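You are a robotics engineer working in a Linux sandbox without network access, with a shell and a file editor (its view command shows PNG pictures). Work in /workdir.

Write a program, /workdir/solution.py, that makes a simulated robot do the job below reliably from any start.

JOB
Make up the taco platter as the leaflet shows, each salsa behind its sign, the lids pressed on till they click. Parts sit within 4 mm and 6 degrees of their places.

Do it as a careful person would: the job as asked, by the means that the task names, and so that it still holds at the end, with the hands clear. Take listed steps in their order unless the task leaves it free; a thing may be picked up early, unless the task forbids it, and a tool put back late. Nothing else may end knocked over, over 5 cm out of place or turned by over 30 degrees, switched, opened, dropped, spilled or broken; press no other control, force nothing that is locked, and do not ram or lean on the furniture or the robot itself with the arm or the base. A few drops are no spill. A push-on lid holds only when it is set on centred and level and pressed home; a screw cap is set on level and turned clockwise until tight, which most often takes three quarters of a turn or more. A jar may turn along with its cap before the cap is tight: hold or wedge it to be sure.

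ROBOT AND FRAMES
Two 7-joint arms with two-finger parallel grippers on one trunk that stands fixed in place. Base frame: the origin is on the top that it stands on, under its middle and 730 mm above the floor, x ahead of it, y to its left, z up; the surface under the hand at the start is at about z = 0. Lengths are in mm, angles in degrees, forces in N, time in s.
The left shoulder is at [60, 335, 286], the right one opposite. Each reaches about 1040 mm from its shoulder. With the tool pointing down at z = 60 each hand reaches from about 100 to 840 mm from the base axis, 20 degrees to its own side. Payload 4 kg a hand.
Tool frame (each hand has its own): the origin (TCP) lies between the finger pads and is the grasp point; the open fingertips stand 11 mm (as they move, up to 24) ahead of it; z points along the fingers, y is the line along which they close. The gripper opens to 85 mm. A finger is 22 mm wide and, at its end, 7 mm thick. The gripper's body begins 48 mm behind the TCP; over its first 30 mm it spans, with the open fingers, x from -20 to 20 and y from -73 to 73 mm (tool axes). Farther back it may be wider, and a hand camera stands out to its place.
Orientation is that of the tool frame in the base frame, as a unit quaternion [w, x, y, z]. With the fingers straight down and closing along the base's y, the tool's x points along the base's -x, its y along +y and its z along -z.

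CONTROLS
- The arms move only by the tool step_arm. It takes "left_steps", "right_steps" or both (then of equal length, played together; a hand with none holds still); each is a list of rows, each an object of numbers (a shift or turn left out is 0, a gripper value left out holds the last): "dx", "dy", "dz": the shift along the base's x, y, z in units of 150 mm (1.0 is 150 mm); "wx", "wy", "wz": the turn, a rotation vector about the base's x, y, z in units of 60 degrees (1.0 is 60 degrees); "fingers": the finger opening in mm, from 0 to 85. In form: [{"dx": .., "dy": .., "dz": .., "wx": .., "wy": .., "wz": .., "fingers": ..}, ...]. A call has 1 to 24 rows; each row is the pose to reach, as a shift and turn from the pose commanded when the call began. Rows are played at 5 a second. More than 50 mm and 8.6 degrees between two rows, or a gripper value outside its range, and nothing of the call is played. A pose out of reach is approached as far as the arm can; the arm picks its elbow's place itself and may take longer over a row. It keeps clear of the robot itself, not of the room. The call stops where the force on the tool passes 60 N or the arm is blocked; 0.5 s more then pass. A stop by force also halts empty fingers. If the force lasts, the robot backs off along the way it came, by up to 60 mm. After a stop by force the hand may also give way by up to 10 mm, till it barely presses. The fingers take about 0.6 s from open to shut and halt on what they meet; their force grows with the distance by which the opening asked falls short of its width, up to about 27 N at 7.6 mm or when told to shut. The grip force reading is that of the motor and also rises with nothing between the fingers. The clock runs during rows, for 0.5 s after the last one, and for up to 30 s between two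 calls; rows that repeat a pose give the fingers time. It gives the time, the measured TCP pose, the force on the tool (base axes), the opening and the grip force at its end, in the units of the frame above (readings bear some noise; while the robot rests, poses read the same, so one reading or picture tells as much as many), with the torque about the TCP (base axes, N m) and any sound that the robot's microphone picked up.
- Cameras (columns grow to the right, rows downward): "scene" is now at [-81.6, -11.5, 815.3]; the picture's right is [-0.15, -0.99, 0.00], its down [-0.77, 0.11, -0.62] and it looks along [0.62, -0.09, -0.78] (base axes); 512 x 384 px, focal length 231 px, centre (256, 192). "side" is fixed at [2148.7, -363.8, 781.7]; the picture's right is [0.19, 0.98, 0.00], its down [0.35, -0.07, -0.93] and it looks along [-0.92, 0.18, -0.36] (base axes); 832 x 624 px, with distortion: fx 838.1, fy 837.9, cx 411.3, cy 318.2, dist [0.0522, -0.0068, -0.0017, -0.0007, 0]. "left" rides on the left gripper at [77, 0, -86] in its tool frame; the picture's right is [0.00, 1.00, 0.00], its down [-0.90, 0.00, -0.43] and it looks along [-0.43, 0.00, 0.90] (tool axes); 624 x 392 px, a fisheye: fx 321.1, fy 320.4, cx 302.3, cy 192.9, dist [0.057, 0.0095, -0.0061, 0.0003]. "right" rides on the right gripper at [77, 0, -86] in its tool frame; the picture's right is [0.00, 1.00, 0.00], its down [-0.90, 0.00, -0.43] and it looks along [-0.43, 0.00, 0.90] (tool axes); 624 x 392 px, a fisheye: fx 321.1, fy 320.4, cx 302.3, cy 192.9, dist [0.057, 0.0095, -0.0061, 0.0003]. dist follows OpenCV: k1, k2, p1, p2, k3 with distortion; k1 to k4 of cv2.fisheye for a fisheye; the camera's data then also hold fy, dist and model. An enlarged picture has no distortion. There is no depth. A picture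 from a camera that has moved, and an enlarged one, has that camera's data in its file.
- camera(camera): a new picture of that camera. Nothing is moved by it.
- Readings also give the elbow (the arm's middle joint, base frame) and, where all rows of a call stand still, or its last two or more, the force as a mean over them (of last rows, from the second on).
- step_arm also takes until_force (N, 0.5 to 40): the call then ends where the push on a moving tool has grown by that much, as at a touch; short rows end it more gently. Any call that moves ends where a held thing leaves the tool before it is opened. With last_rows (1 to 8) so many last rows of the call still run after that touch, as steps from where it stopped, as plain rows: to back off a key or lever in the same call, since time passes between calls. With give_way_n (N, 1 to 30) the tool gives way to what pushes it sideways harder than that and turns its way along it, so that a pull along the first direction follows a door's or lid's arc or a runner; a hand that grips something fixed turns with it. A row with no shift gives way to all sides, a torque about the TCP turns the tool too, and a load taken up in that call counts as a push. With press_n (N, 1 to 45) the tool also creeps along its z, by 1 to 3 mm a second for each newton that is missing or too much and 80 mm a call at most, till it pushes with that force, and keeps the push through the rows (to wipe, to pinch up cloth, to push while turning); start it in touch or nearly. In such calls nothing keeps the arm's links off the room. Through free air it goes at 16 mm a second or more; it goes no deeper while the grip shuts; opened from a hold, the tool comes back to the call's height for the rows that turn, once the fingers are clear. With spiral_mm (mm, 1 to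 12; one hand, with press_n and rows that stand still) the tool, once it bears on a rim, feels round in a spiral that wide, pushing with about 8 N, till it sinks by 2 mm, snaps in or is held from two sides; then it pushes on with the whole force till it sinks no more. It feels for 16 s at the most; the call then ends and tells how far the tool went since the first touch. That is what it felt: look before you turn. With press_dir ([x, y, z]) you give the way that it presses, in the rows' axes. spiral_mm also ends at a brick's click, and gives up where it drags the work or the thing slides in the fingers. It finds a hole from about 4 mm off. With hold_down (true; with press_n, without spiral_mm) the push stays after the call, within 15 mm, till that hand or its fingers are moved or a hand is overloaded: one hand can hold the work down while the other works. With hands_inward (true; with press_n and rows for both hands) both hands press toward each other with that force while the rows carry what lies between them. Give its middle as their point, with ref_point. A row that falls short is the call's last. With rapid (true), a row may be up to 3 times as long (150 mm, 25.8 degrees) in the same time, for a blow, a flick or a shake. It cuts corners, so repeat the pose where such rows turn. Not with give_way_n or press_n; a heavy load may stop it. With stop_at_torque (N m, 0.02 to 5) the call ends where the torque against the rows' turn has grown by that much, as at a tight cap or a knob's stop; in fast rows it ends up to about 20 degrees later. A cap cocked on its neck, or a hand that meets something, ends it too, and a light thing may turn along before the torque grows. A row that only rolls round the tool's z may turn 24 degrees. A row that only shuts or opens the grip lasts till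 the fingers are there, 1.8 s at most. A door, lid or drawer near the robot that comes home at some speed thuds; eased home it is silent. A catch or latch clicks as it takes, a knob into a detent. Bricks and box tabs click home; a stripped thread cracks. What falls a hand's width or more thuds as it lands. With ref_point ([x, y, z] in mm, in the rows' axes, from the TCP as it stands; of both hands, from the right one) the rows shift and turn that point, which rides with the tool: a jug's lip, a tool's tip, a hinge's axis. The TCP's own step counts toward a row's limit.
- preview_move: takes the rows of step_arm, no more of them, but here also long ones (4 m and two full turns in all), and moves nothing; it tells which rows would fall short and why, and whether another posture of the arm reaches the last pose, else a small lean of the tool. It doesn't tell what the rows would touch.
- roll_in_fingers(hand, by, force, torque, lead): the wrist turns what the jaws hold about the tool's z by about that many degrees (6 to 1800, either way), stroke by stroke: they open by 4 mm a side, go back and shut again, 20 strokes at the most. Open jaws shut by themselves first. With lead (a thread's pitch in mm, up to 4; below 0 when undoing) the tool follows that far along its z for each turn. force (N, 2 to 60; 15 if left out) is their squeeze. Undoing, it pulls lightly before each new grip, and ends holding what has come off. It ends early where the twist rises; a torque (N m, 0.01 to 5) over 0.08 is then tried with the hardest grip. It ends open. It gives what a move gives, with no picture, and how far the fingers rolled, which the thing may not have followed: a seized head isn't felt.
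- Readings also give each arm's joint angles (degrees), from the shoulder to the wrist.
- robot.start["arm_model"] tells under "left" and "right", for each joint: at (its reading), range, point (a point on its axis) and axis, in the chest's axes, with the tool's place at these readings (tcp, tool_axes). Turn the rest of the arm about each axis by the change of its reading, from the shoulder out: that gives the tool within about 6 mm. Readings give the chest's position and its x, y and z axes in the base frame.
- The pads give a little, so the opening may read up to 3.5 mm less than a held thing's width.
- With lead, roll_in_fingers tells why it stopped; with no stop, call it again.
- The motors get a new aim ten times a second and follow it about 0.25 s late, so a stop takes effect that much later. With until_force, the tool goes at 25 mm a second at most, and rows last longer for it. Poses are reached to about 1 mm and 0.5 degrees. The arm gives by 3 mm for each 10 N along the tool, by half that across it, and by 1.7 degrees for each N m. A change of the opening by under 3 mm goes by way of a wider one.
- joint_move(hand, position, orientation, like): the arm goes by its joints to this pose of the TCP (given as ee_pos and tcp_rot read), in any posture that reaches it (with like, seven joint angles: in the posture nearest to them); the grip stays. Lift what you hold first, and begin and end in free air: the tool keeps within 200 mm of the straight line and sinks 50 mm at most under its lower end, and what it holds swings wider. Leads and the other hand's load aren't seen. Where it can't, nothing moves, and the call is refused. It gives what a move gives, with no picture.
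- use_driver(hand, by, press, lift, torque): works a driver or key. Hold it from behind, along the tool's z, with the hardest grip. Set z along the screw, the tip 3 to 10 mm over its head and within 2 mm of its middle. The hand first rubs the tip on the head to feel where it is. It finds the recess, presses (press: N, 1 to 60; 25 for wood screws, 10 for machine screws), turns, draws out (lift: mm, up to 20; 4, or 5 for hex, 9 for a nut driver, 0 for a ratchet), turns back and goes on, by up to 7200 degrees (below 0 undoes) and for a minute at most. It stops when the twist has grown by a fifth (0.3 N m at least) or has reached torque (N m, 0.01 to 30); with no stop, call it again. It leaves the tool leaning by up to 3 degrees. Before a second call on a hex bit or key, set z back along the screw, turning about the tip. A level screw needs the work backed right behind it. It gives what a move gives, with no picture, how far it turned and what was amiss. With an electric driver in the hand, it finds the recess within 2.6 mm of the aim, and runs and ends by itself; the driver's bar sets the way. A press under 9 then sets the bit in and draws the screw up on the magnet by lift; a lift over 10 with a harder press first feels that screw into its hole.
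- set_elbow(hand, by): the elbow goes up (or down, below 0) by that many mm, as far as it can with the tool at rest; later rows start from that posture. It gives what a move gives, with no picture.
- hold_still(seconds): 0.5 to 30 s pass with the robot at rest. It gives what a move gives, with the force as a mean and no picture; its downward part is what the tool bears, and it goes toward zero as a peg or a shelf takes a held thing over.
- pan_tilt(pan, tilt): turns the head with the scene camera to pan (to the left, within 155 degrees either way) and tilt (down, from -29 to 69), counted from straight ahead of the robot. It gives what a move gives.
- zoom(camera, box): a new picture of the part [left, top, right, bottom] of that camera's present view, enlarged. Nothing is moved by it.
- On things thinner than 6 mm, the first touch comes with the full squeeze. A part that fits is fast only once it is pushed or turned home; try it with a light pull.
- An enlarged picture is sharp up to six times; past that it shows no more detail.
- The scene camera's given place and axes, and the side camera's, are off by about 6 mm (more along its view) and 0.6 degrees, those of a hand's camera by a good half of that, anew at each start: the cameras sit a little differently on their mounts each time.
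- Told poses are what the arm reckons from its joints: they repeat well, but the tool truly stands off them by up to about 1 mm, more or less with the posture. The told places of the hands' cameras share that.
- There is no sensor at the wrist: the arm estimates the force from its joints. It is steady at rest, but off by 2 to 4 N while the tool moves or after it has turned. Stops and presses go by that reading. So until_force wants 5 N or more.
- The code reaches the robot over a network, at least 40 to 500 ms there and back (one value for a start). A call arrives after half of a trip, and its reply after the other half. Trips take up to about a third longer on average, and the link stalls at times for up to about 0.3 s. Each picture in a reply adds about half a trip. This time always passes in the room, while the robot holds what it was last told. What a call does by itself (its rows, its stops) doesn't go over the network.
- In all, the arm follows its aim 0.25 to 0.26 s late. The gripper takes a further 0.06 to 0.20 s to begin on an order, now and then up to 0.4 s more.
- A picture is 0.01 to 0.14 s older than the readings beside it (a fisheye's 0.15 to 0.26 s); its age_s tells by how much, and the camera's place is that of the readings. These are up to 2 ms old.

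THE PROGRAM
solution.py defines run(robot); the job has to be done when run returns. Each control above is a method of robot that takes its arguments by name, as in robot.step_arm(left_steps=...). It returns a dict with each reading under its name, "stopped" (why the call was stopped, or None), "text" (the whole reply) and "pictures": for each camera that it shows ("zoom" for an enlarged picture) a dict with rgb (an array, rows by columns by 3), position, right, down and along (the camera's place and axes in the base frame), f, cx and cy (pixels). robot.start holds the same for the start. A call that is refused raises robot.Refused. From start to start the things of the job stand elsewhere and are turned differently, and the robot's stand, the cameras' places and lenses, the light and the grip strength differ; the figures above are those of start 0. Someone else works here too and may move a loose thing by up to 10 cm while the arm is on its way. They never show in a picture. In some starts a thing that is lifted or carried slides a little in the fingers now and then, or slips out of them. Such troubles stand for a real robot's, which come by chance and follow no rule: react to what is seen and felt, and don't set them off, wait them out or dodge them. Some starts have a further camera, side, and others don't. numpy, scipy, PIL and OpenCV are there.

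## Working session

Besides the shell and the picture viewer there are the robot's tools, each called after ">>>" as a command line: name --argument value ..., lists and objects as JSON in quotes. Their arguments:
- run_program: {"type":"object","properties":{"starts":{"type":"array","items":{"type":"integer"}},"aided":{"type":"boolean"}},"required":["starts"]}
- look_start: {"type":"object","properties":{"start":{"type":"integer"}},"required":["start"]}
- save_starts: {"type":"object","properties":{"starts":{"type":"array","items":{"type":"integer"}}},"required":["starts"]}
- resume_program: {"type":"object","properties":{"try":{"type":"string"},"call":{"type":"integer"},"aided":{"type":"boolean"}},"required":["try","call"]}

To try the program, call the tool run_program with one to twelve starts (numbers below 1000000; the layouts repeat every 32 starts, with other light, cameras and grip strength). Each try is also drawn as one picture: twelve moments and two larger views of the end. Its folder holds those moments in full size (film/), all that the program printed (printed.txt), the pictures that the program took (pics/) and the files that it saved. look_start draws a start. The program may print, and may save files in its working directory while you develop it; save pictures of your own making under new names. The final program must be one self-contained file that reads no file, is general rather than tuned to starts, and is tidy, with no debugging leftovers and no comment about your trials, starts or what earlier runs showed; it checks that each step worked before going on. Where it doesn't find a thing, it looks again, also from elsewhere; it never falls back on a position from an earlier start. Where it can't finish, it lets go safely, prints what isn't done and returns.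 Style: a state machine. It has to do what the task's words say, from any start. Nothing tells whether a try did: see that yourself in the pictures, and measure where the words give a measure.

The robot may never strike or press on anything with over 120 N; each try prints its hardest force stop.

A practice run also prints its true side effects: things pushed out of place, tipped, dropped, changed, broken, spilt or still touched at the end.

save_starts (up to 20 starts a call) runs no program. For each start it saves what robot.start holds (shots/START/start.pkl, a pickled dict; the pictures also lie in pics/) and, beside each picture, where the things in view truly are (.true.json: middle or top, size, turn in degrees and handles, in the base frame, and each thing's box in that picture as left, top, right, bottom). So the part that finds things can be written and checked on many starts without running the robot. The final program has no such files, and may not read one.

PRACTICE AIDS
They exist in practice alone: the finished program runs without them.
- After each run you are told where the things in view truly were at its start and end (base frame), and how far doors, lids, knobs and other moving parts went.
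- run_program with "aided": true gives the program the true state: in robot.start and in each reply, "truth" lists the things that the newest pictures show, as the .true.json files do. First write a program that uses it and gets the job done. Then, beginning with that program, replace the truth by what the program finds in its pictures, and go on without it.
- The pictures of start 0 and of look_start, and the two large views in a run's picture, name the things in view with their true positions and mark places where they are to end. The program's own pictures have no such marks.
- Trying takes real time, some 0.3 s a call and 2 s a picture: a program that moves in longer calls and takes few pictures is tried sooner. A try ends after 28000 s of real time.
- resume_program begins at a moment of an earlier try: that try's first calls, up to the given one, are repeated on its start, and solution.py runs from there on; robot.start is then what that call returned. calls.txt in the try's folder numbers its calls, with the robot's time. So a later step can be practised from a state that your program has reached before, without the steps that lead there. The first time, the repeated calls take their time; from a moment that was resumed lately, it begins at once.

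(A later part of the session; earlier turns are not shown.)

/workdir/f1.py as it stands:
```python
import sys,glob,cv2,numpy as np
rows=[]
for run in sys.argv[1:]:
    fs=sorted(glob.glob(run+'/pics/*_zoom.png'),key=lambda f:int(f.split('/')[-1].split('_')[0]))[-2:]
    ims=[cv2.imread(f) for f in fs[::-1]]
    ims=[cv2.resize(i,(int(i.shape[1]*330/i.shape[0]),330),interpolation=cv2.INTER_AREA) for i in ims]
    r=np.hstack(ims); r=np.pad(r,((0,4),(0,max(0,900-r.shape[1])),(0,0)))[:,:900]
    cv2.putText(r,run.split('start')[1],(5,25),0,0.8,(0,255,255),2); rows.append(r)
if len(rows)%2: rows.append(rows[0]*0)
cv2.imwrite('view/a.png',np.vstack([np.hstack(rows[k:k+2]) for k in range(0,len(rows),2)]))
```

>>> run_program --starts '[222,215,209,194,199,205]'

```text
start 222: the program ran to its end; ended at 923 s after 558 calls; force stops 0; side effects: none; picture: runs/046_start222/film.png
truly, at the start (base frame, mm): serving board middle [665.0, -125.0, 28.0], turned 90.0 degrees; steel taco rack middle [480.0, -450.0, 28.0], turned 90.0 degrees; black salsa rail middle [480.0, -125.0, 19.0], turned 90.0 degrees; beef taco middle [688.0, -603.0, 35.0], turned 30.0 degrees; beef taco middle [705.0, -445.0, 38.0], turned 90.0 degrees; beef taco middle [705.0, -365.0, 38.0], turned 90.0 degrees; lime half middle [563.0, -477.0, 24.0], turned 78.0 degrees; lime half middle [581.0, -379.0, 24.0], turned 1.0 degrees; red salsa cup middle [755.0, 370.0, 21.0], turned 22.0 degrees; red salsa sign middle [650.0, 290.0, 34.0], turned 90.0 degrees; green salsa cup middle [642.0, 122.0, 33.0], turned -167.0 degrees; green salsa sign middle [500.0, 290.0, 34.0], turned 90.0 degrees; orange salsa cup middle [381.0, 327.0, 24.0], turned 128.0 degrees; orange salsa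 sign middle [725.0, 290.0, 34.0], turned 90.0 degrees; white salsa cup middle [740.0, 198.0, 33.0], turned 90.0 degrees; white salsa sign middle [575.0, 290.0, 34.0], turned 90.0 degrees
truly, at the end (base frame, mm): serving board middle [665.0, -125.0, 28.0], turned 90.0 degrees; steel taco rack middle [617.0, -167.0, 44.0], turned 90.0 degrees; black salsa rail middle [718.0, -125.0, 35.0], turned 90.0 degrees; beef taco middle [617.0, -234.0, 57.0], turned -90.0 degrees; beef taco middle [617.0, -167.0, 57.0], turned 90.0 degrees; beef taco middle [617.0, -101.0, 57.0], turned 90.0 degrees; lime half middle [585.0, 4.0, 40.0], turned 123.0 degrees; lime half middle [647.0, 4.0, 40.0], turned 30.0 degrees; red salsa cup middle [718.0, -235.0, 49.0], turned -37.0 degrees; red salsa sign middle [765.0, -236.0, 50.0], turned 90.0 degrees; green salsa cup middle [718.0, -161.0, 49.0], turned 178.0 degrees; green salsa sign middle [765.0, -162.0, 50.0], turned -90.0 degrees; orange salsa cup middle [716.0, -87.0, 49.0], turned -71.0 degrees; orange salsa sign middle [765.0, -88.0, 50.0], turned 90.0 degrees; white salsa cup middle [718.0, -13.0, 49.0], turned 75.0 degrees; white salsa sign middle [765.0, -14.0, 50.0], turned 90.0 degrees
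Setback in PUT: the right arm was stopped (stopped in row 1 (right hand): the held thing left the tool; the commanded pose is now the measured one).
Setback in RELEASE: the white cup is not seen where it was.
The red sign is off its place and is set anew.
The red sign is off its place and is set anew.
The red sign is off its place and is set anew.
The green sign is off its place and is set anew.
The platter is made up.

start 215: the program ran to its end; ended at 1408 s after 800 calls; force stops 0; side effects: none; picture: runs/046_start215/film.png
truly, at the start (base frame, mm): serving board middle [665.0, -125.0, 28.0], turned 90.0 degrees; steel taco rack middle [392.0, -466.0, 26.0], turned -150.0 degrees; black salsa rail middle [480.0, -125.0, 19.0], turned 90.0 degrees; beef taco middle [710.0, -613.0, 34.0], turned 153.0 degrees; beef taco middle [705.0, -445.0, 38.0], turned 90.0 degrees; beef taco middle [705.0, -365.0, 38.0], turned 90.0 degrees; lime half middle [577.0, -599.0, 16.0], turned 47.0 degrees; lime half middle [612.0, -524.0, 24.0], turned -88.0 degrees; red salsa cup middle [643.0, 120.0, 33.0], turned 173.0 degrees; red salsa sign middle [650.0, 290.0, 34.0], turned 90.0 degrees; green salsa cup middle [790.0, 352.0, 27.0], turned -48.0 degrees; green salsa sign middle [500.0, 290.0, 34.0], turned 90.0 degrees; orange salsa cup middle [666.0, 384.0, 21.0], turned 67.0 degrees; orange salsa sign middle [725.0, 290.0, 34.0], turned 90.0 degrees; white salsa cup middle [538.0, 376.0, 21.0], turned 152.0 degrees; white salsa sign middle [575.0, 290.0, 34.0], turned 90.0 degrees
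truly, at the end (base frame, mm): serving board middle [666.0, -124.0, 28.0], turned 90.0 degrees; steel taco rack middle [618.0, -166.0, 44.0], turned -90.0 degrees; black salsa rail middle [718.0, -124.0, 35.0], turned 90.0 degrees; beef taco middle [616.0, -233.0, 57.0], turned 90.0 degrees; beef taco middle [617.0, -167.0, 57.0], turned 90.0 degrees; beef taco middle [617.0, -100.0, 57.0], turned 90.0 degrees; lime half middle [586.0, 4.0, 40.0], turned 102.0 degrees; lime half middle [648.0, 3.0, 40.0], turned -44.0 degrees; red salsa cup middle [719.0, -235.0, 49.0], turned 143.0 degrees; red salsa sign middle [650.0, 290.0, 34.0], turned 90.0 degrees; green salsa cup middle [718.0, -160.0, 49.0], turned -137.0 degrees; green salsa sign middle [500.0, 290.0, 34.0], turned 90.0 degrees; orange salsa cup middle [716.0, -4.0, 57.0], turned -45.0 degrees; orange salsa sign middle [725.0, 290.0, 34.0], turned 90.0 degrees; white salsa cup middle [746.0, 128.0, 33.0], turned -70.0 degrees; white salsa sign middle [575.0, 290.0, 34.0], turned 90.0 degrees
Setback in PUT: the left arm was stopped (stopped in row 10 (left hand): the held thing left the tool; the commanded pose is now the measured one).
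Setback in PUT: the right arm fell short.
Setback while setting the lid down: the right arm fell short.
Setback in PUT: the lid does not go into its place.
Setback in PUT: the lid does not go into its place.
Setback in PUT: the lid does not go into its place.
Setback in PUT: the lid does not go into its place.
Setback in PUT: the lid does not go into its place.
Setback in PUT: the lid does not go into its place.
Setback in PUT: the right arm fell short.
Setback in PUT: the lid does not go into its place.
Not done: lid of the white cup, red sign, green sign, orange sign, white sign.

start 209: the program ran to its end; ended at 923 s after 509 calls; force stops 0; side effects: none; picture: runs/046_start209/film.png
truly, at the start (base frame, mm): serving board middle [624.0, -44.0, 28.0], turned 90.0 degrees; steel taco rack middle [388.0, -415.0, 28.0], turned -64.0 degrees; black salsa rail middle [439.0, -45.0, 19.0], turned 90.0 degrees; beef taco middle [667.0, -532.0, 33.0], turned -44.0 degrees; beef taco middle [666.0, -364.0, 38.0], turned 90.0 degrees; beef taco middle [666.0, -284.0, 38.0], turned 90.0 degrees; lime half middle [561.0, -472.0, 24.0], turned 147.0 degrees; lime half middle [541.0, -350.0, 24.0], turned 90.0 degrees; red salsa cup middle [613.0, 191.0, 33.0], turned 90.0 degrees; red salsa sign middle [607.0, 371.0, 34.0], turned 90.0 degrees; green salsa cup middle [706.0, 203.0, 33.0], turned 173.0 degrees; green salsa sign middle [457.0, 370.0, 34.0], turned 90.0 degrees; orange salsa cup middle [612.0, 279.0, 33.0], turned 90.0 degrees; orange salsa sign middle [682.0, 371.0, 34.0], turned 90.0 degrees; white salsa cup middle [729.0, 280.0, 33.0], turned 81.0 degrees; white salsa sign middle [532.0, 370.0, 34.0], turned 90.0 degrees
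truly, at the end (base frame, mm): serving board middle [624.0, -44.0, 28.0], turned 90.0 degrees; steel taco rack middle [577.0, -87.0, 44.0], turned -90.0 degrees; black salsa rail middle [677.0, -44.0, 35.0], turned 90.0 degrees; beef taco middle [576.0, -153.0, 57.0], turned -89.0 degrees; beef taco middle [577.0, -86.0, 57.0], turned 90.0 degrees; beef taco middle [576.0, -20.0, 57.0], turned 90.0 degrees; lime half middle [543.0, 83.0, 40.0], turned -153.0 degrees; lime half middle [606.0, 83.0, 40.0], turned 120.0 degrees; red salsa cup middle [679.0, -155.0, 49.0], turned 60.0 degrees; red salsa sign middle [724.0, -155.0, 50.0], turned 90.0 degrees; green salsa cup middle [678.0, -81.0, 49.0], turned 158.0 degrees; green salsa sign middle [724.0, -81.0, 50.0], turned -90.0 degrees; orange salsa cup middle [678.0, -7.0, 49.0], turned 56.0 degrees; orange salsa sign middle [723.0, -7.0, 50.0], turned 91.0 degrees; white salsa cup middle [675.0, 68.0, 49.0], turned 50.0 degrees; white salsa sign middle [723.0, 67.0, 50.0], turned 91.0 degrees
The green sign is off its place and is set anew.
The orange sign is off its place and is set anew.
The orange sign is off its place and is set anew.
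The platter is made up.

start 194: the program ran to its end; ended at 977 s after 625 calls; force stops 0; side effects: none; picture: runs/046_start194/film.png
truly, at the start (base frame, mm): serving board middle [565.0, -25.0, 28.0], turned 90.0 degrees; steel taco rack middle [317.0, -394.0, 27.0], turned 101.0 degrees; black salsa rail middle [380.0, -25.0, 19.0], turned 90.0 degrees; beef taco middle [604.0, -471.0, 38.0], turned -111.0 degrees; beef taco middle [605.0, -345.0, 38.0], turned 90.0 degrees; beef taco middle [605.0, -265.0, 38.0], turned 90.0 degrees; lime half middle [496.0, -480.0, 24.0], turned -159.0 degrees; lime half middle [468.0, -295.0, 24.0], turned -163.0 degrees; red salsa cup middle [555.0, 210.0, 33.0], turned 90.0 degrees; red salsa sign middle [550.0, 390.0, 34.0], turned 90.0 degrees; green salsa cup middle [603.0, 480.0, 21.0], turned -144.0 degrees; green salsa sign middle [400.0, 390.0, 34.0], turned 90.0 degrees; orange salsa cup middle [555.0, 298.0, 33.0], turned 90.0 degrees; orange salsa sign middle [625.0, 390.0, 34.0], turned 90.0 degrees; white salsa cup middle [348.0, 475.0, 21.0], turned 85.0 degrees; white salsa sign middle [475.0, 390.0, 34.0], turned 90.0 degrees
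truly, at the end (base frame, mm): serving board middle [565.0, -25.0, 28.0], turned 90.0 degrees; steel taco rack middle [516.0, -67.0, 44.0], turned 90.0 degrees; black salsa rail middle [618.0, -25.0, 35.0], turned 90.0 degrees; beef taco middle [516.0, -134.0, 57.0], turned -90.0 degrees; beef taco middle [516.0, -66.0, 57.0], turned 90.0 degrees; beef taco middle [517.0, 0.0, 57.0], turned 90.0 degrees; lime half middle [484.0, 103.0, 40.0], turned -99.0 degrees; lime half middle [546.0, 102.0, 40.0], turned -121.0 degrees; red salsa cup middle [618.0, -137.0, 49.0], turned 60.0 degrees; red salsa sign middle [664.0, -136.0, 50.0], turned 90.0 degrees; green salsa cup middle [618.0, -62.0, 49.0], turned -9.0 degrees; green salsa sign middle [663.0, -62.0, 50.0], turned -90.0 degrees; orange salsa cup middle [619.0, 13.0, 49.0], turned 60.0 degrees; orange salsa sign middle [665.0, 13.0, 50.0], turned 90.0 degrees; white salsa cup middle [618.0, 87.0, 49.0], turned 70.0 degrees; white salsa sign middle [664.0, 86.0, 50.0], turned -90.0 degrees
Setback in APPROACH: the white cup is not seen where it was.
The orange sign is off its place and is set anew.
The orange sign is off its place and is set anew.
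Setback in PUT: the left arm was stopped (stopped in row 9 (left hand): the held thing left the tool; the commanded pose is now the measured one).
Setback in HAND_OVER: the left arm was stopped (stopped in row 20 (left hand): the held thing left the tool; the commanded pose is now the measured one).
The platter is made up.

start 199: the program ran to its end; ended at 940 s after 481 calls; force stops 0; side effects: none; picture: runs/046_start199/film.png
truly, at the start (base frame, mm): serving board middle [615.0, -75.0, 28.0], turned 90.0 degrees; steel taco rack middle [360.0, -429.0, 25.0], turned -92.0 degrees; black salsa rail middle [430.0, -75.0, 19.0], turned 90.0 degrees; beef taco middle [665.0, -559.0, 34.0], turned -152.0 degrees; beef taco middle [655.0, -395.0, 38.0], turned 90.0 degrees; beef taco middle [655.0, -315.0, 38.0], turned 90.0 degrees; lime half middle [541.0, -531.0, 24.0], turned 116.0 degrees; lime half middle [468.0, -405.0, 24.0], turned 111.0 degrees; red salsa cup middle [394.0, 327.0, 33.0], turned 176.0 degrees; red salsa sign middle [600.0, 340.0, 34.0], turned 90.0 degrees; green salsa cup middle [725.0, 142.0, 33.0], turned 178.0 degrees; green salsa sign middle [450.0, 340.0, 34.0], turned 90.0 degrees; orange salsa cup middle [340.0, 225.0, 21.0], turned 25.0 degrees; orange salsa sign middle [675.0, 340.0, 34.0], turned 90.0 degrees; white salsa cup middle [641.0, 231.0, 33.0], turned 13.0 degrees; white salsa sign middle [525.0, 340.0, 34.0], turned 90.0 degrees
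truly, at the end (base frame, mm): serving board middle [615.0, -75.0, 28.0], turned 90.0 degrees; steel taco rack middle [567.0, -117.0, 44.0], turned -90.0 degrees; black salsa rail middle [668.0, -75.0, 35.0], turned 90.0 degrees; beef taco middle [566.0, -183.0, 57.0], turned 89.0 degrees; beef taco middle [567.0, -117.0, 57.0], turned 90.0 degrees; beef taco middle [568.0, -50.0, 57.0], turned 90.0 degrees; lime half middle [535.0, 53.0, 40.0], turned 176.0 degrees; lime half middle [597.0, 54.0, 40.0], turned 155.0 degrees; red salsa cup middle [669.0, -185.0, 49.0], turned 56.0 degrees; red salsa sign middle [715.0, -186.0, 50.0], turned 90.0 degrees; green salsa cup middle [668.0, -114.0, 49.0], turned 164.0 degrees; green salsa sign middle [715.0, -111.0, 50.0], turned -90.0 degrees; orange salsa cup middle [668.0, -37.0, 49.0], turned -95.0 degrees; orange salsa sign middle [715.0, -38.0, 50.0], turned 90.0 degrees; white salsa cup middle [667.0, 37.0, 49.0], turned -2.0 degrees; white salsa sign middle [714.0, 36.0, 50.0], turned 91.0 degrees
The green sign is off its place and is set anew.
The platter is made up.

start 205: the program ran to its end; ended at 979 s after 543 calls; force stops 0; side effects: none; picture: runs/046_start205/film.png
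truly, at the start (base frame, mm): serving board middle [665.0, -25.0, 28.0], turned 90.0 degrees; steel taco rack middle [390.0, -393.0, 25.0], turned -42.0 degrees; black salsa rail middle [480.0, -25.0, 19.0], turned 90.0 degrees; beef taco middle [687.0, -539.0, 16.0], turned -62.0 degrees; beef taco middle [705.0, -345.0, 38.0], turned 90.0 degrees; beef taco middle [705.0, -265.0, 38.0], turned 90.0 degrees; lime half middle [587.0, -251.0, 24.0], turned -140.0 degrees; lime half middle [775.0, -435.0, 24.0], turned -43.0 degrees; red salsa cup middle [392.0, 354.0, 21.0], turned 113.0 degrees; red salsa sign middle [650.0, 390.0, 34.0], turned 90.0 degrees; green salsa cup middle [585.0, 482.0, 21.0], turned 124.0 degrees; green salsa sign middle [500.0, 390.0, 34.0], turned 90.0 degrees; orange salsa cup middle [678.0, 277.0, 33.0], turned 76.0 degrees; orange salsa sign middle [725.0, 390.0, 34.0], turned 90.0 degrees; white salsa cup middle [776.0, 459.0, 26.0], turned 165.0 degrees; white salsa sign middle [575.0, 390.0, 34.0], turned 90.0 degrees
truly, at the end (base frame, mm): serving board middle [665.0, -25.0, 28.0], turned 90.0 degrees; steel taco rack middle [617.0, -67.0, 44.0], turned -90.0 degrees; black salsa rail middle [718.0, -25.0, 35.0], turned 90.0 degrees; beef taco middle [619.0, -134.0, 57.0], turned -90.0 degrees; beef taco middle [617.0, -66.0, 57.0], turned 90.0 degrees; beef taco middle [616.0, 0.0, 57.0], turned 90.0 degrees; lime half middle [647.0, 104.0, 40.0], turned -125.0 degrees; lime half middle [584.0, 103.0, 40.0], turned 17.0 degrees; red salsa cup middle [718.0, -136.0, 49.0], turned 159.0 degrees; red salsa sign middle [765.0, -136.0, 50.0], turned 90.0 degrees; green salsa cup middle [718.0, -61.0, 49.0], turned 4.0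 degrees; green salsa sign middle [764.0, -62.0, 50.0], turned 90.0 degrees; orange salsa cup middle [717.0, 11.0, 49.0], turned 46.0 degrees; orange salsa sign middle [765.0, 13.0, 50.0], turned 90.0 degrees; white salsa cup middle [717.0, 87.0, 49.0], turned 136.0 degrees; white salsa sign middle [764.0, 86.0, 50.0], turned 90.0 degrees
The red sign is off its place and is set anew.
The red sign is off its place and is set anew.
The orange sign is off its place and is set anew.
The platter is made up.
```

```bash
cd /workdir; ls; cmp solution.py final_046.py && echo same; wc -l solution.py; ls runs | tail -20; cat runs/046_start215/printed.txt | head -120
```

```text
build.py
c1.py
c2.py
c3.py
c4.py
ck.py
cmp.py
cup190.pkl
devlib.py
devworld.py
e1.py
e2.py
e3.py
ed1.py
ed2.py
ed3.py
ed4.py
ed5.py
ed6.py
ed7.py
ed8.py
ed9.py
edit.py
f1.py
f2.py
final_034.py
final_044.py
final_046.py
g1.py
g2.py
g3.py
g4.py
g5.py
g6.py
g7.py
geofit.py
harness.py
k1.py
k2.py
k3.py
l1.py
l2.py
l3.py
lk.py
m1.py
m2.py
mem.py
montage.py
o2.txt
p1.py
p2.py
p3.py
par_board.pkl
pics
probe_lib.py
q1.py
q2.py
q3.py
q4.py
q5.py
q6.py
q7.py
q8.py
q9.py
r1.py
r10.py
r2.py
r3.py
r4.py
r5.py
r6.py
r7.py
r8.py
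r9.py
runs
s1.py
s2.py
s3.py
s4.py
s5.py
sg.py
sh.py
sh2.py
shots
sl.py
solution.py
src
src_021
src_023
src_029
src_033
src_034
src_039
src_040
src_044
src_046
st1.py
st2.py
st3.py
start0
t_cal.py
t_drop.py
t_fine.py
t_jm.py
t_job.py
t_job2.py
t_lid.py
t_odd.py
t_place.py
t_rel.py
t_roll.py
t_settle.py
t_sign.py
t_stop.py
t_survey.py
v1.py
view
w1.py
w190.pkl
same
2419 solution.py
043_start22
043_start23
044_start160
044_start165
044_start170
044_start175
044_start180
044_start185
045_start161
045_start166
045_start172
045_start177
045_start183
045_start190
046_start194
046_start199
046_start205
046_start209
046_start215
046_start222
Setback in PUT: the left arm was stopped (stopped in row 10 (left hand): the held thing left the tool; the commanded pose is now the measured one).
Setback in PUT: the right arm fell short.
Setback while setting the lid down: the right arm fell short.
Setback in PUT: the lid does not go into its place.
Setback in PUT: the lid does not go into its place.
Setback in PUT: the lid does not go into its place.
Setback in PUT: the lid does not go into its place.
Setback in PUT: the lid does not go into its place.
Setback in PUT: the lid does not go into its place.
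Setback in PUT: the right arm fell short.
Setback in PUT: the lid does not go into its place.
Not done: lid of the white cup, red sign, green sign, orange sign, white sign.
```

```bash
cd /workdir; cat f2.py; ls runs/046_start215 runs/046_start215/film; ls runs/046_start215/pics | wc -l; wc -l runs/046_start215/calls.txt; python f1.py runs/046_*
```

```text
import sys,glob,cv2,numpy as np
run,lo,hi=sys.argv[1],int(sys.argv[2]),int(sys.argv[3]); cols=int(sys.argv[4]); H=int(sys.argv[5])
fs=[f for f in sorted(glob.glob(run+'/pics/*.png'),key=lambda f:int(f.split('/')[-1].split('_')[0])) if lo<=int(f.split('/')[-1].split('_')[0])<=hi]
ims=[]
for f in fs:
    i=cv2.imread(f); s=H/max(i.shape[:2]); i=cv2.resize(i,None,fx=s,fy=s,interpolation=cv2.INTER_AREA)[:H,:H]
    i=np.pad(i,((0,H-i.shape[0]),(0,H-i.shape[1]),(0,0))); cv2.putText(i,f.split('/')[-1].split('_')[0],(3,18),0,0.6,(0,255,255),2); ims.append(i)
ims+=[ims[0]*0]*(-len(ims)%cols)
cv2.imwrite(sys.argv[6] if len(sys.argv)>6 else 'view/a.png',np.vstack([np.hstack(ims[k:k+cols]) for k in range(0,len(ims),cols)])); print(len(fs))
runs/046_start215:
calls.txt
film
film.png
pics
printed.txt
solution.py

runs/046_start215/film:
00_0s.png
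01_43s.png
02_111s.png
03_158s.png
04_223s.png
05_314s.png
06_490s.png
07_677s.png
08_839s.png
09_982s.png
10_1212s.png
11_1408s.png
360
800 runs/046_start215/calls.txt
```

View /workdir/view/a.png

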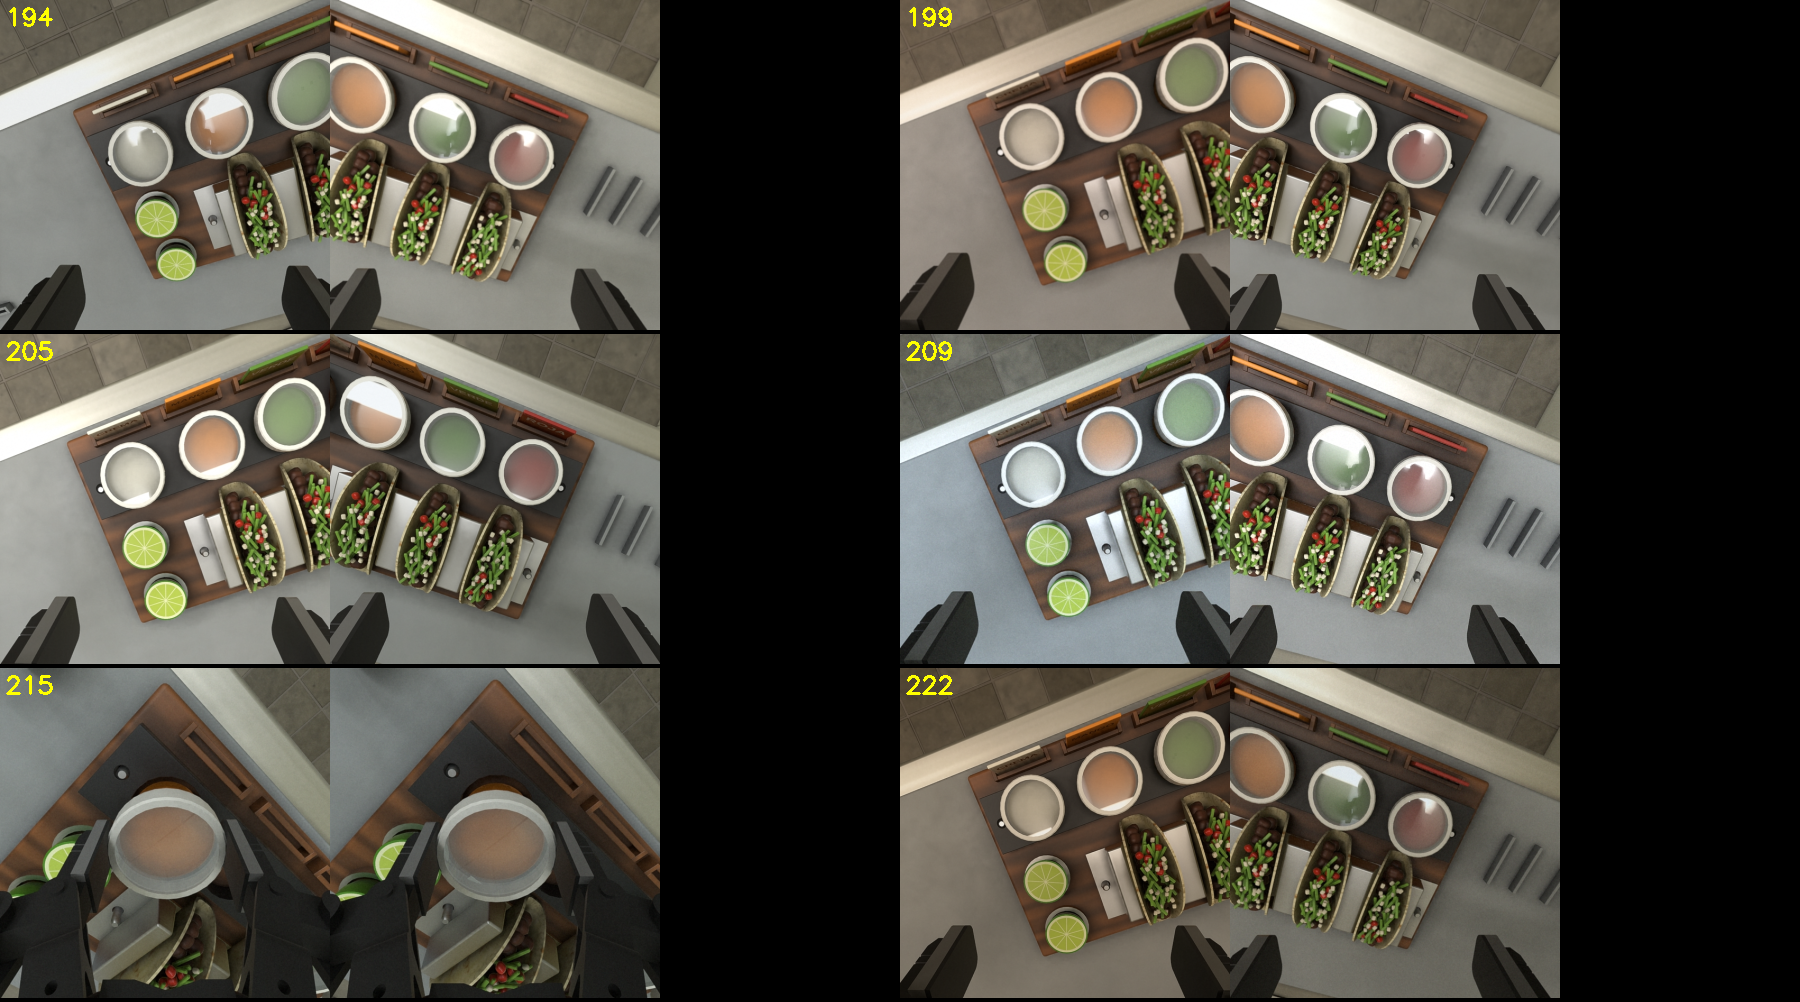

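```bash
cd /workdir; grep -n -i -E "stopped|left the tool|fell short" runs/046_start215/calls.txt | cut -c1-260 | head -30; sed -n 1,6p runs/046_start215/calls.txt | cut -c1-200; ls runs/046_start215/pics | grep png | tr '\n' ' '
```

```text
1 1.0 s step_arm
2 2.0 s step_arm
3 4.3 s set_elbow
4 9.3 s step_arm
5 10.7 s step_arm
6 13.0 s step_arm
000_left.png 000_right.png 000_scene.png 000_side.png 008_zoom.png 011_zoom.png 013_zoom.png 016_zoom.png 020_zoom.png 023_zoom.png 025_zoom.png 029_zoom.png 032_right.png 034_zoom.png 037_zoom.png 041_zoom.png 045_zoom.png 048_zoom.png 051_zoom.png 054_zoom.png 058_zoom.png 062_zoom.png 068_zoom.png 073_zoom.png 076_zoom.png 082_zoom.png 084_zoom.png 088_zoom.png 095_zoom.png 099_zoom.png 102_zoom.png 107_zoom.png 110_zoom.png 113_zoom.png 116_zoom.png 121_zoom.png 125_zoom.png 133_zoom.png 136_zoom.png 139_zoom.png 142_zoom.png 147_zoom.png 149_zoom.png 155_zoom.png 157_zoom.png 160_zoom.png 165_zoom.png 169_zoom.png 171_zoom.png 177_zoom.png 179_zoom.png 182_zoom.png 188_zoom.png 192_zoom.png 194_zoom.png 200_zoom.png 202_zoom.png 207_zoom.png 213_zoom.png 218_zoom.png 220_zoom.png 225_zoom.png 228_zoom.png 232_zoom.png 236_zoom.png 240_zoom.png 242_zoom.png 247_zoom.png 251_zoom.png 254_zoom.png 258_zoom.png 262_zoom.png 264_zoom.png 269_zoom.png 273_zoom.png 277_zoom.png 280_zoom.png 284_zoom.png 289_zoom.png 297_zoom.png 299_zoom.png 302_zoom.png 307_zoom.png 312_zoom.png 315_zoom.png 320_zoom.png 323_zoom.png 326_zoom.png 329_zoom.png 333_zoom.png 337_zoom.png 347_zoom.png 350_zoom.png 356_zoom.png 360_zoom.png 362_zoom.png 368_zoom.png 371_zoom.png 376_zoom.png 380_zoom.png 385_zoom.png 395_zoom.png 398_zoom.png 401_zoom.png 409_zoom.png 412_zoom.png 416_zoom.png 419_zoom.png 430_zoom.png 434_zoom.png 437_zoom.png 440_zoom.png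 445_zoom.png 447_zoom.png 458_zoom.png 463_zoom.png 466_zoom.png 480_zoom.png 484_zoom.png 487_zoom.png 490_zoom.png 494_zoom.png 497_zoom.png 507_zoom.png 509_zoom.png 513_zoom.png 524_zoom.png 527_zoom.png 541_zoom.png 544_zoom.png 548_zoom.png 551_zoom.png 556_zoom.png 558_zoom.png 567_zoom.png 569_zoom.png 579_zoom.png 599_zoom.png 602_zoom.png 605_zoom.png 608_zoom.png 612_zoom.png 614_zoom.png 623_zoom.png 626_zoom.png 639_zoom.png 654_zoom.png 658_zoom.png 661_zoom.png 667_zoom.png 671_zoom.png 673_zoom.png 682_zoom.png 685_zoom.png 690_zoom.png 695_zoom.png 708_zoom.png 711_zoom.png 714_zoom.png 717_zoom.png 721_zoom.png 723_zoom.png 733_zoom.png 738_zoom.png 746_zoom.png 749_zoom.png 769_zoom.png 772_zoom.png 777_zoom.png 781_zoom.png 798_zoom.png 802_zoom.png 805_zoom.png 809_zoom.png 814_zoom.png 816_zoom.png 824_zoom.png 829_zoom.png 839_zoom.png 842_zoom.png 
```

View /workdir/runs/046_start215/film.png

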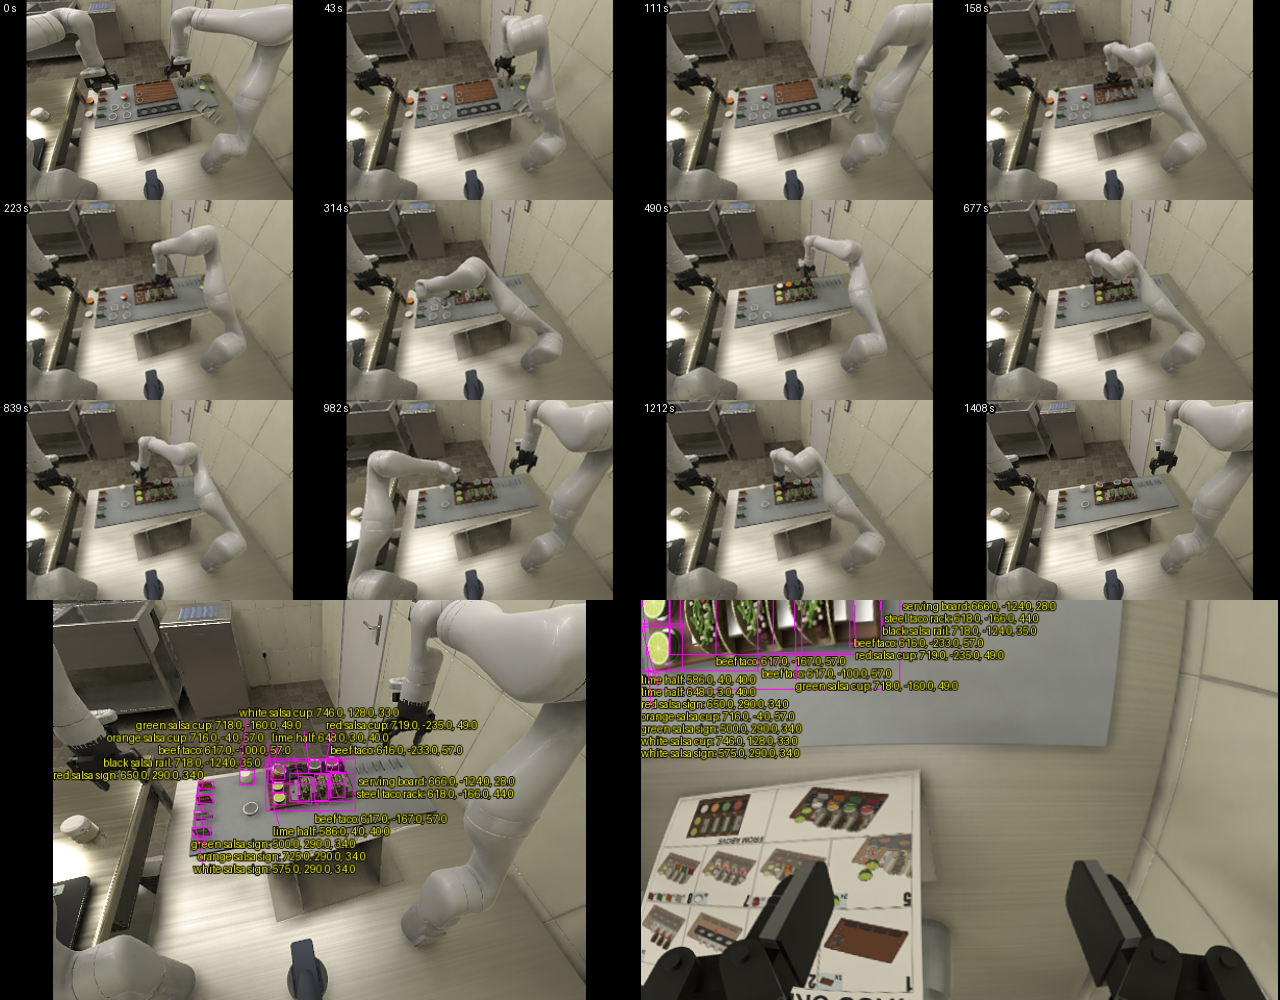

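```bash
cd /workdir; wc -l src/*; cat src/i_job.py
```

```text
   101 src/a_geom.py
   417 src/b_vision.py
   355 src/c_parts.py
   269 src/d_arm.py
   363 src/e_world.py
   147 src/f_survey.py
   212 src/g_grips.py
   271 src/h_porter.py
   284 src/i_job.py
  2419 total


# ---------------------------------------------------------------- the job

# What the numerical routines raise on a picture or a pose that they can make nothing of.
BAD_DATA = (ValueError, IndexError, ArithmeticError, QhullError, cv2.error)


class State(enum.Enum):
    SURVEY = enum.auto()
    CHOOSE = enum.auto()
    SEARCH = enum.auto()
    APPROACH = enum.auto()
    TAKE = enum.auto()
    HAND_OVER = enum.auto()
    PUT = enum.auto()
    RELEASE = enum.auto()
    RECOVER = enum.auto()
    INSPECT = enum.auto()
    FINISH = enum.auto()
    DONE = enum.auto()


class Job:
    """The state machine: each state is a method that returns the next state."""
    MOST_SETBACKS, MOST_INSPECTIONS = 9, 3

    def __init__(self, robot):
        self.rig = Rig(robot)
        self.hands = list(self.rig.hands.values())
        self.scout = Scout(self.rig)
        self.places, self.place, self.porter, self.lost_at = [], None, None, None
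        self.setbacks, self.failed_grips = collections.Counter(), collections.defaultdict(list)
        self.inspections = 0
        self.state = State.SURVEY

    @property
    def world(self):
        return self.scout.world

    def run(self):
        while self.state is not State.DONE:
            try:
                self.state = getattr(self, self.state.name.lower())()
            except (Setback, *BAD_DATA) as setback:
                print(f"Setback in {self.state.name}: {setback}.")
                self.state = self.after_setback()

    def after_setback(self):
        self.setbacks[self.place] += 1
        if self.state is State.FINISH:
            return State.DONE
        return State.FINISH if self.setbacks[self.place] > self.MOST_SETBACKS else State.RECOVER

    def survey(self):
        scout = self.scout
        if scout.world is None:
            scout.find_bench()
        for hand in self.hands:
            if hand not in scout.calibrated:
                scout.calibrate(hand)
        if scout.order is None:
            scout.read_leaflet(self.hands[-1 - self.setbacks[None] % 2])
        scout.take_stock(SURVEY_YAWS[0])
        if any(scout.missing(kind) for kind, _ in KIT):
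            scout.take_stock(SURVEY_YAWS[1])
        scout.world.note_holders()
        self.places = platter(scout.order)
        return State.CHOOSE

    def choose(self):
        """Picks the next place, the thing for it and the way to bring it there."""
        self.porter, self.place = None, next((place for place in self.places if place.thing is None), None)
        if self.place is None:
            return State.INSPECT
        target = self.place.pose(self.world)
        loose = [thing for thing in self.world.things if thing.kind is self.place.kind and thing.place is None]
        loose.sort(key=lambda thing: np.linalg.norm(thing.middle - target[:3, 3]) + 1000 * self.scout.doubt(thing) + 5 * thing.tilt)
        if not loose:
            return State.SEARCH
        for thing in loose:
            if thing.kind is not LID and misfit(thing, target) < 1:
                return self.fill(thing)
        for route in (self.direct_route, self.route_by_stopover, self.route_as_it_lies, self.route_for_neighbour):
            for thing in loose:
                self.porter = route(thing, target)
                if self.porter:
                    return State.APPROACH
        self.lost_at = loose[0].middle
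        self.world.forget(loose[0])
        raise Setback(f"no hand can bring the {self.place.kind.title} to its place")

    def fill(self, thing):
        self.place.thing, thing.place = thing, self.place
        return State.CHOOSE

    def leg(self, thing, place, *gone):
        """Who brings a thing to a place, once others are `gone`: one hand, or two in turn for a thing that has tipped over."""
        world, failed = self.world, self.failed_grips[self.place]
        target, solids = place.pose(world), world.solids(thing, *gone)
        grip = plan_grip(self.hands, thing, target, solids, failed)
        options = [Porter(self.scout, thing, place, grip, failed)] if grip else []
        for fallen, (giver, taker) in itertools.product(thing.fallen_forms(), itertools.permutations(self.hands)):
            handover = Handover(world, giver, taker, fallen.kind, target, solids)
            grip = handover.pick(fallen, failed)
            options += [Giver(self.scout, thing, place, grip, failed, handover)] if grip else []
        return min(options, key=lambda porter: porter.grip.cost, default=None)

    def direct_route(self, thing, target):
        return self.leg(thing, self.place)

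    def route_by_stopover(self, thing, target):
        """The first leg of a way by a spot where the thing is gripped anew: for a sign, an empty slot."""
        if thing.kind in SIGNS.values():
            slots = [place.pose(self.world) for place in self.places if place.kind in SIGNS.values() and place.thing is None]
            return self.first_leg(thing, slots, target)
        return next(filter(None, (self.first_leg(thing, spots, target) for spots in self.spots_for(thing, thing.kind))), None)

    def route_as_it_lies(self, thing, target):
        """The first leg of a way by which a thing that has tipped over is first laid where there is more room."""
        world, failed = self.world, self.failed_grips[self.place]
        for fallen in thing.fallen_forms():
            for pose in itertools.chain.from_iterable(self.spots_for(thing, fallen.kind)):
                grip = plan_grip(self.hands, fallen, pose, world.solids(thing), failed)
                if grip and self.leg(Thing(thing.kind, pose @ fallen.kind.own), self.place):
                    return Porter(self.scout, thing, stopover(world, fallen.kind, pose), grip, failed)
        return None

    def route_for_neighbour(self, thing, target):
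        """A way to take a loose part that hems the thing in to a bare spot."""
        world, failed = self.world, self.failed_grips[self.place]
        for other in world.things:
            gap = np.linalg.norm(other.middle - thing.middle) - other.kind.radius - thing.kind.radius
            movable = other is not thing and other.place is None and other.kind not in SIGNS.values()
            if movable and gap < 30 and self.leg(thing, self.place, other):
                for pose in itertools.chain.from_iterable(self.spots_for(other, other.kind)):
                    grip = plan_grip(self.hands, other, pose, world.solids(other), failed)
                    if grip:
                        return Porter(self.scout, other, stopover(world, other.kind, pose), grip, failed)
        return None

    def spots_for(self, thing, kind):
        """Yields the bare spots on the thing's side of the board, then those on the other."""
        side = np.sign(thing.middle[1] - self.world.board[1, 3])
        for clutter in map(self.scout.clutter, (side, -side)):
            yield bare_spots(self.world, kind, clutter, self.world.solids(thing))[:16]

    def first_leg(self, thing, spots, target):
        options = []
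        for pose in spots:
            second = plan_grip(self.hands, Thing(thing.kind, pose), target, self.world.solids(thing))
            porter = second and self.leg(thing, stopover(self.world, thing.kind, pose))
            if porter:
                options.append((porter.grip.cost + second.cost + len(options), porter))
            if len(options) == 3:
                break
        return min(options, key=lambda option: option[0])[1] if options else None

    def search(self):
        """Looks for the missing thing near where it was lost, then over the whole bench from several sides."""
        scout, kind = self.scout, self.place.kind
        lost_at, self.lost_at = self.lost_at, None
        if lost_at is not None:
            seated = Thing(kind, self.place.pose(self.world))
            seated.seat = seated.pose
            if np.linalg.norm(seated.middle - lost_at) < 60 and scout.confirm(seated):
                self.world.things.append(seated)
            else:
                scout.look_round(lost_at)
        if scout.missing(kind):
            scout.take_stock(SURVEY_YAWS[self.setbacks[self.place] % len(SURVEY_YAWS)], upset=True)
        if not any(thing.kind is kind and thing.place is None for thing in self.world.things):
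            scout.misses += 1
            raise Setback(f"the {kind.title} is not in sight")
        scout.misses = 0
        return State.CHOOSE

    def approach(self):
        self.porter.approach()
        return State.TAKE

    def take(self):
        self.porter.take()
        return State.HAND_OVER if isinstance(self.porter, Giver) else State.PUT

    def hand_over(self):
        giver = self.porter
        self.porter = giver.hand_over()
        self.scout.working = self.porter.hand
        giver.withdraw(giver)
        self.porter.check_grip()
        return State.PUT

    def put(self):
        self.porter.put()
        return State.RELEASE

    def release(self):
        porter, thing = self.porter, self.porter.thing
        seated = porter.release()
        if porter.place is not self.place:
            return State.CHOOSE
        if seated:
            return self.fill(thing)
        print(f"The {thing.kind.title} is off its place and is set anew.")
        self.failed_grips[self.place].append(porter.grip)
        self.setbacks[self.place] += 1
        return State.CHOOSE if self.setbacks[self.place] <= self.MOST_SETBACKS else State.FINISH

    def recover(self):
        """Frees the hand, putting back what it holds, and strikes off the thing so that it is sought anew."""
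        porter, self.porter = self.porter, None
        if porter and porter.clicked:
            self.fill(porter.thing)
            self.free_hand(porter)
        elif porter:
            self.failed_grips[self.place].append(porter.grip)
            self.free_hand(porter)
            self.lost_at = porter.thing.middle
            self.world.forget(porter.thing)
        elif self.scout.working:
            self.scout.back_off()
        if not self.places:
            return State.SURVEY
        return State.CHOOSE if self.lost_at is None else State.SEARCH

    @staticmethod
    def free_hand(porter):
        for remedy in (porter.put_back, porter.set_down):
            if porter.holding and not porter.clicked:
                try:
                    remedy()
                except Setback as setback:
                    print(f"Setback while setting the {porter.kind.title} down: {setback}.")
        try:
            porter.let_go()
        except Setback as setback:
            print(f"Setback while letting go: {setback}.")

    def inspect(self):
        """Looks the platter over and reopens each place whose thing is seen to be off. Clicked lids stay."""
        self.inspections += 1
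        world, covered = self.world, [place.landmark for place in self.places]
        covered += [place for place in self.places if place.kind is LID]
        for y in (-85.0, 85.0):
            shot = self.scout.view_area(world.on_bench(15, y, 50), (135, 110), 290.0, (-20, 0, 20))
            board = fit(BOARD, [world.masked(shot)], world.board, (2, 2, 0.7, 0.15, 0.15, 0.5), (3, 2, 1.5, 1, 0.8))
            shot.told = world.board @ inverse(board) @ shot.told
            for place in self.places:
                if place.thing and place not in covered and carry(inverse(world.board), place.thing.middle)[1] * y > 0:
                    self.reopen_if_off(place, shot)
        undone = any(place.thing is None for place in self.places)
        return State.CHOOSE if undone and self.inspections <= self.MOST_INSPECTIONS else State.FINISH

    def reopen_if_off(self, place, shot):
        """Takes a close look at a thing that does not seem to sit right, and believes that."""
        thing, seat = place.thing, place.pose(self.world)
        with contextlib.suppress(Setback):
            measure(thing, [shot], self.world)
            if misfit(thing, seat) < 1.1:
                return
        thing.pose = thing.seat = seat
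        if not self.scout.confirm(thing):
            self.world.forget(thing)
            self.lost_at = thing.middle
        if thing not in self.world.things or misfit(thing, seat) > 1.1:
            print(f"The {place.name} is off its place.")
            place.thing = thing.place = None

    def finish(self):
        if self.porter:
            self.free_hand(self.porter)
        for hand in self.hands if self.world else ():
            try:
                self.scout.park(hand)
            except Setback as setback:
                print(f"Setback while parking: {setback}.")
        undone = [place.name for place in self.places if place.thing is None] if self.places else ["the whole platter"]
        print(f"Not done: {', '.join(undone)}." if undone else "The platter is made up.")
        return State.DONE


def run(robot):
    Job(robot).run()
```

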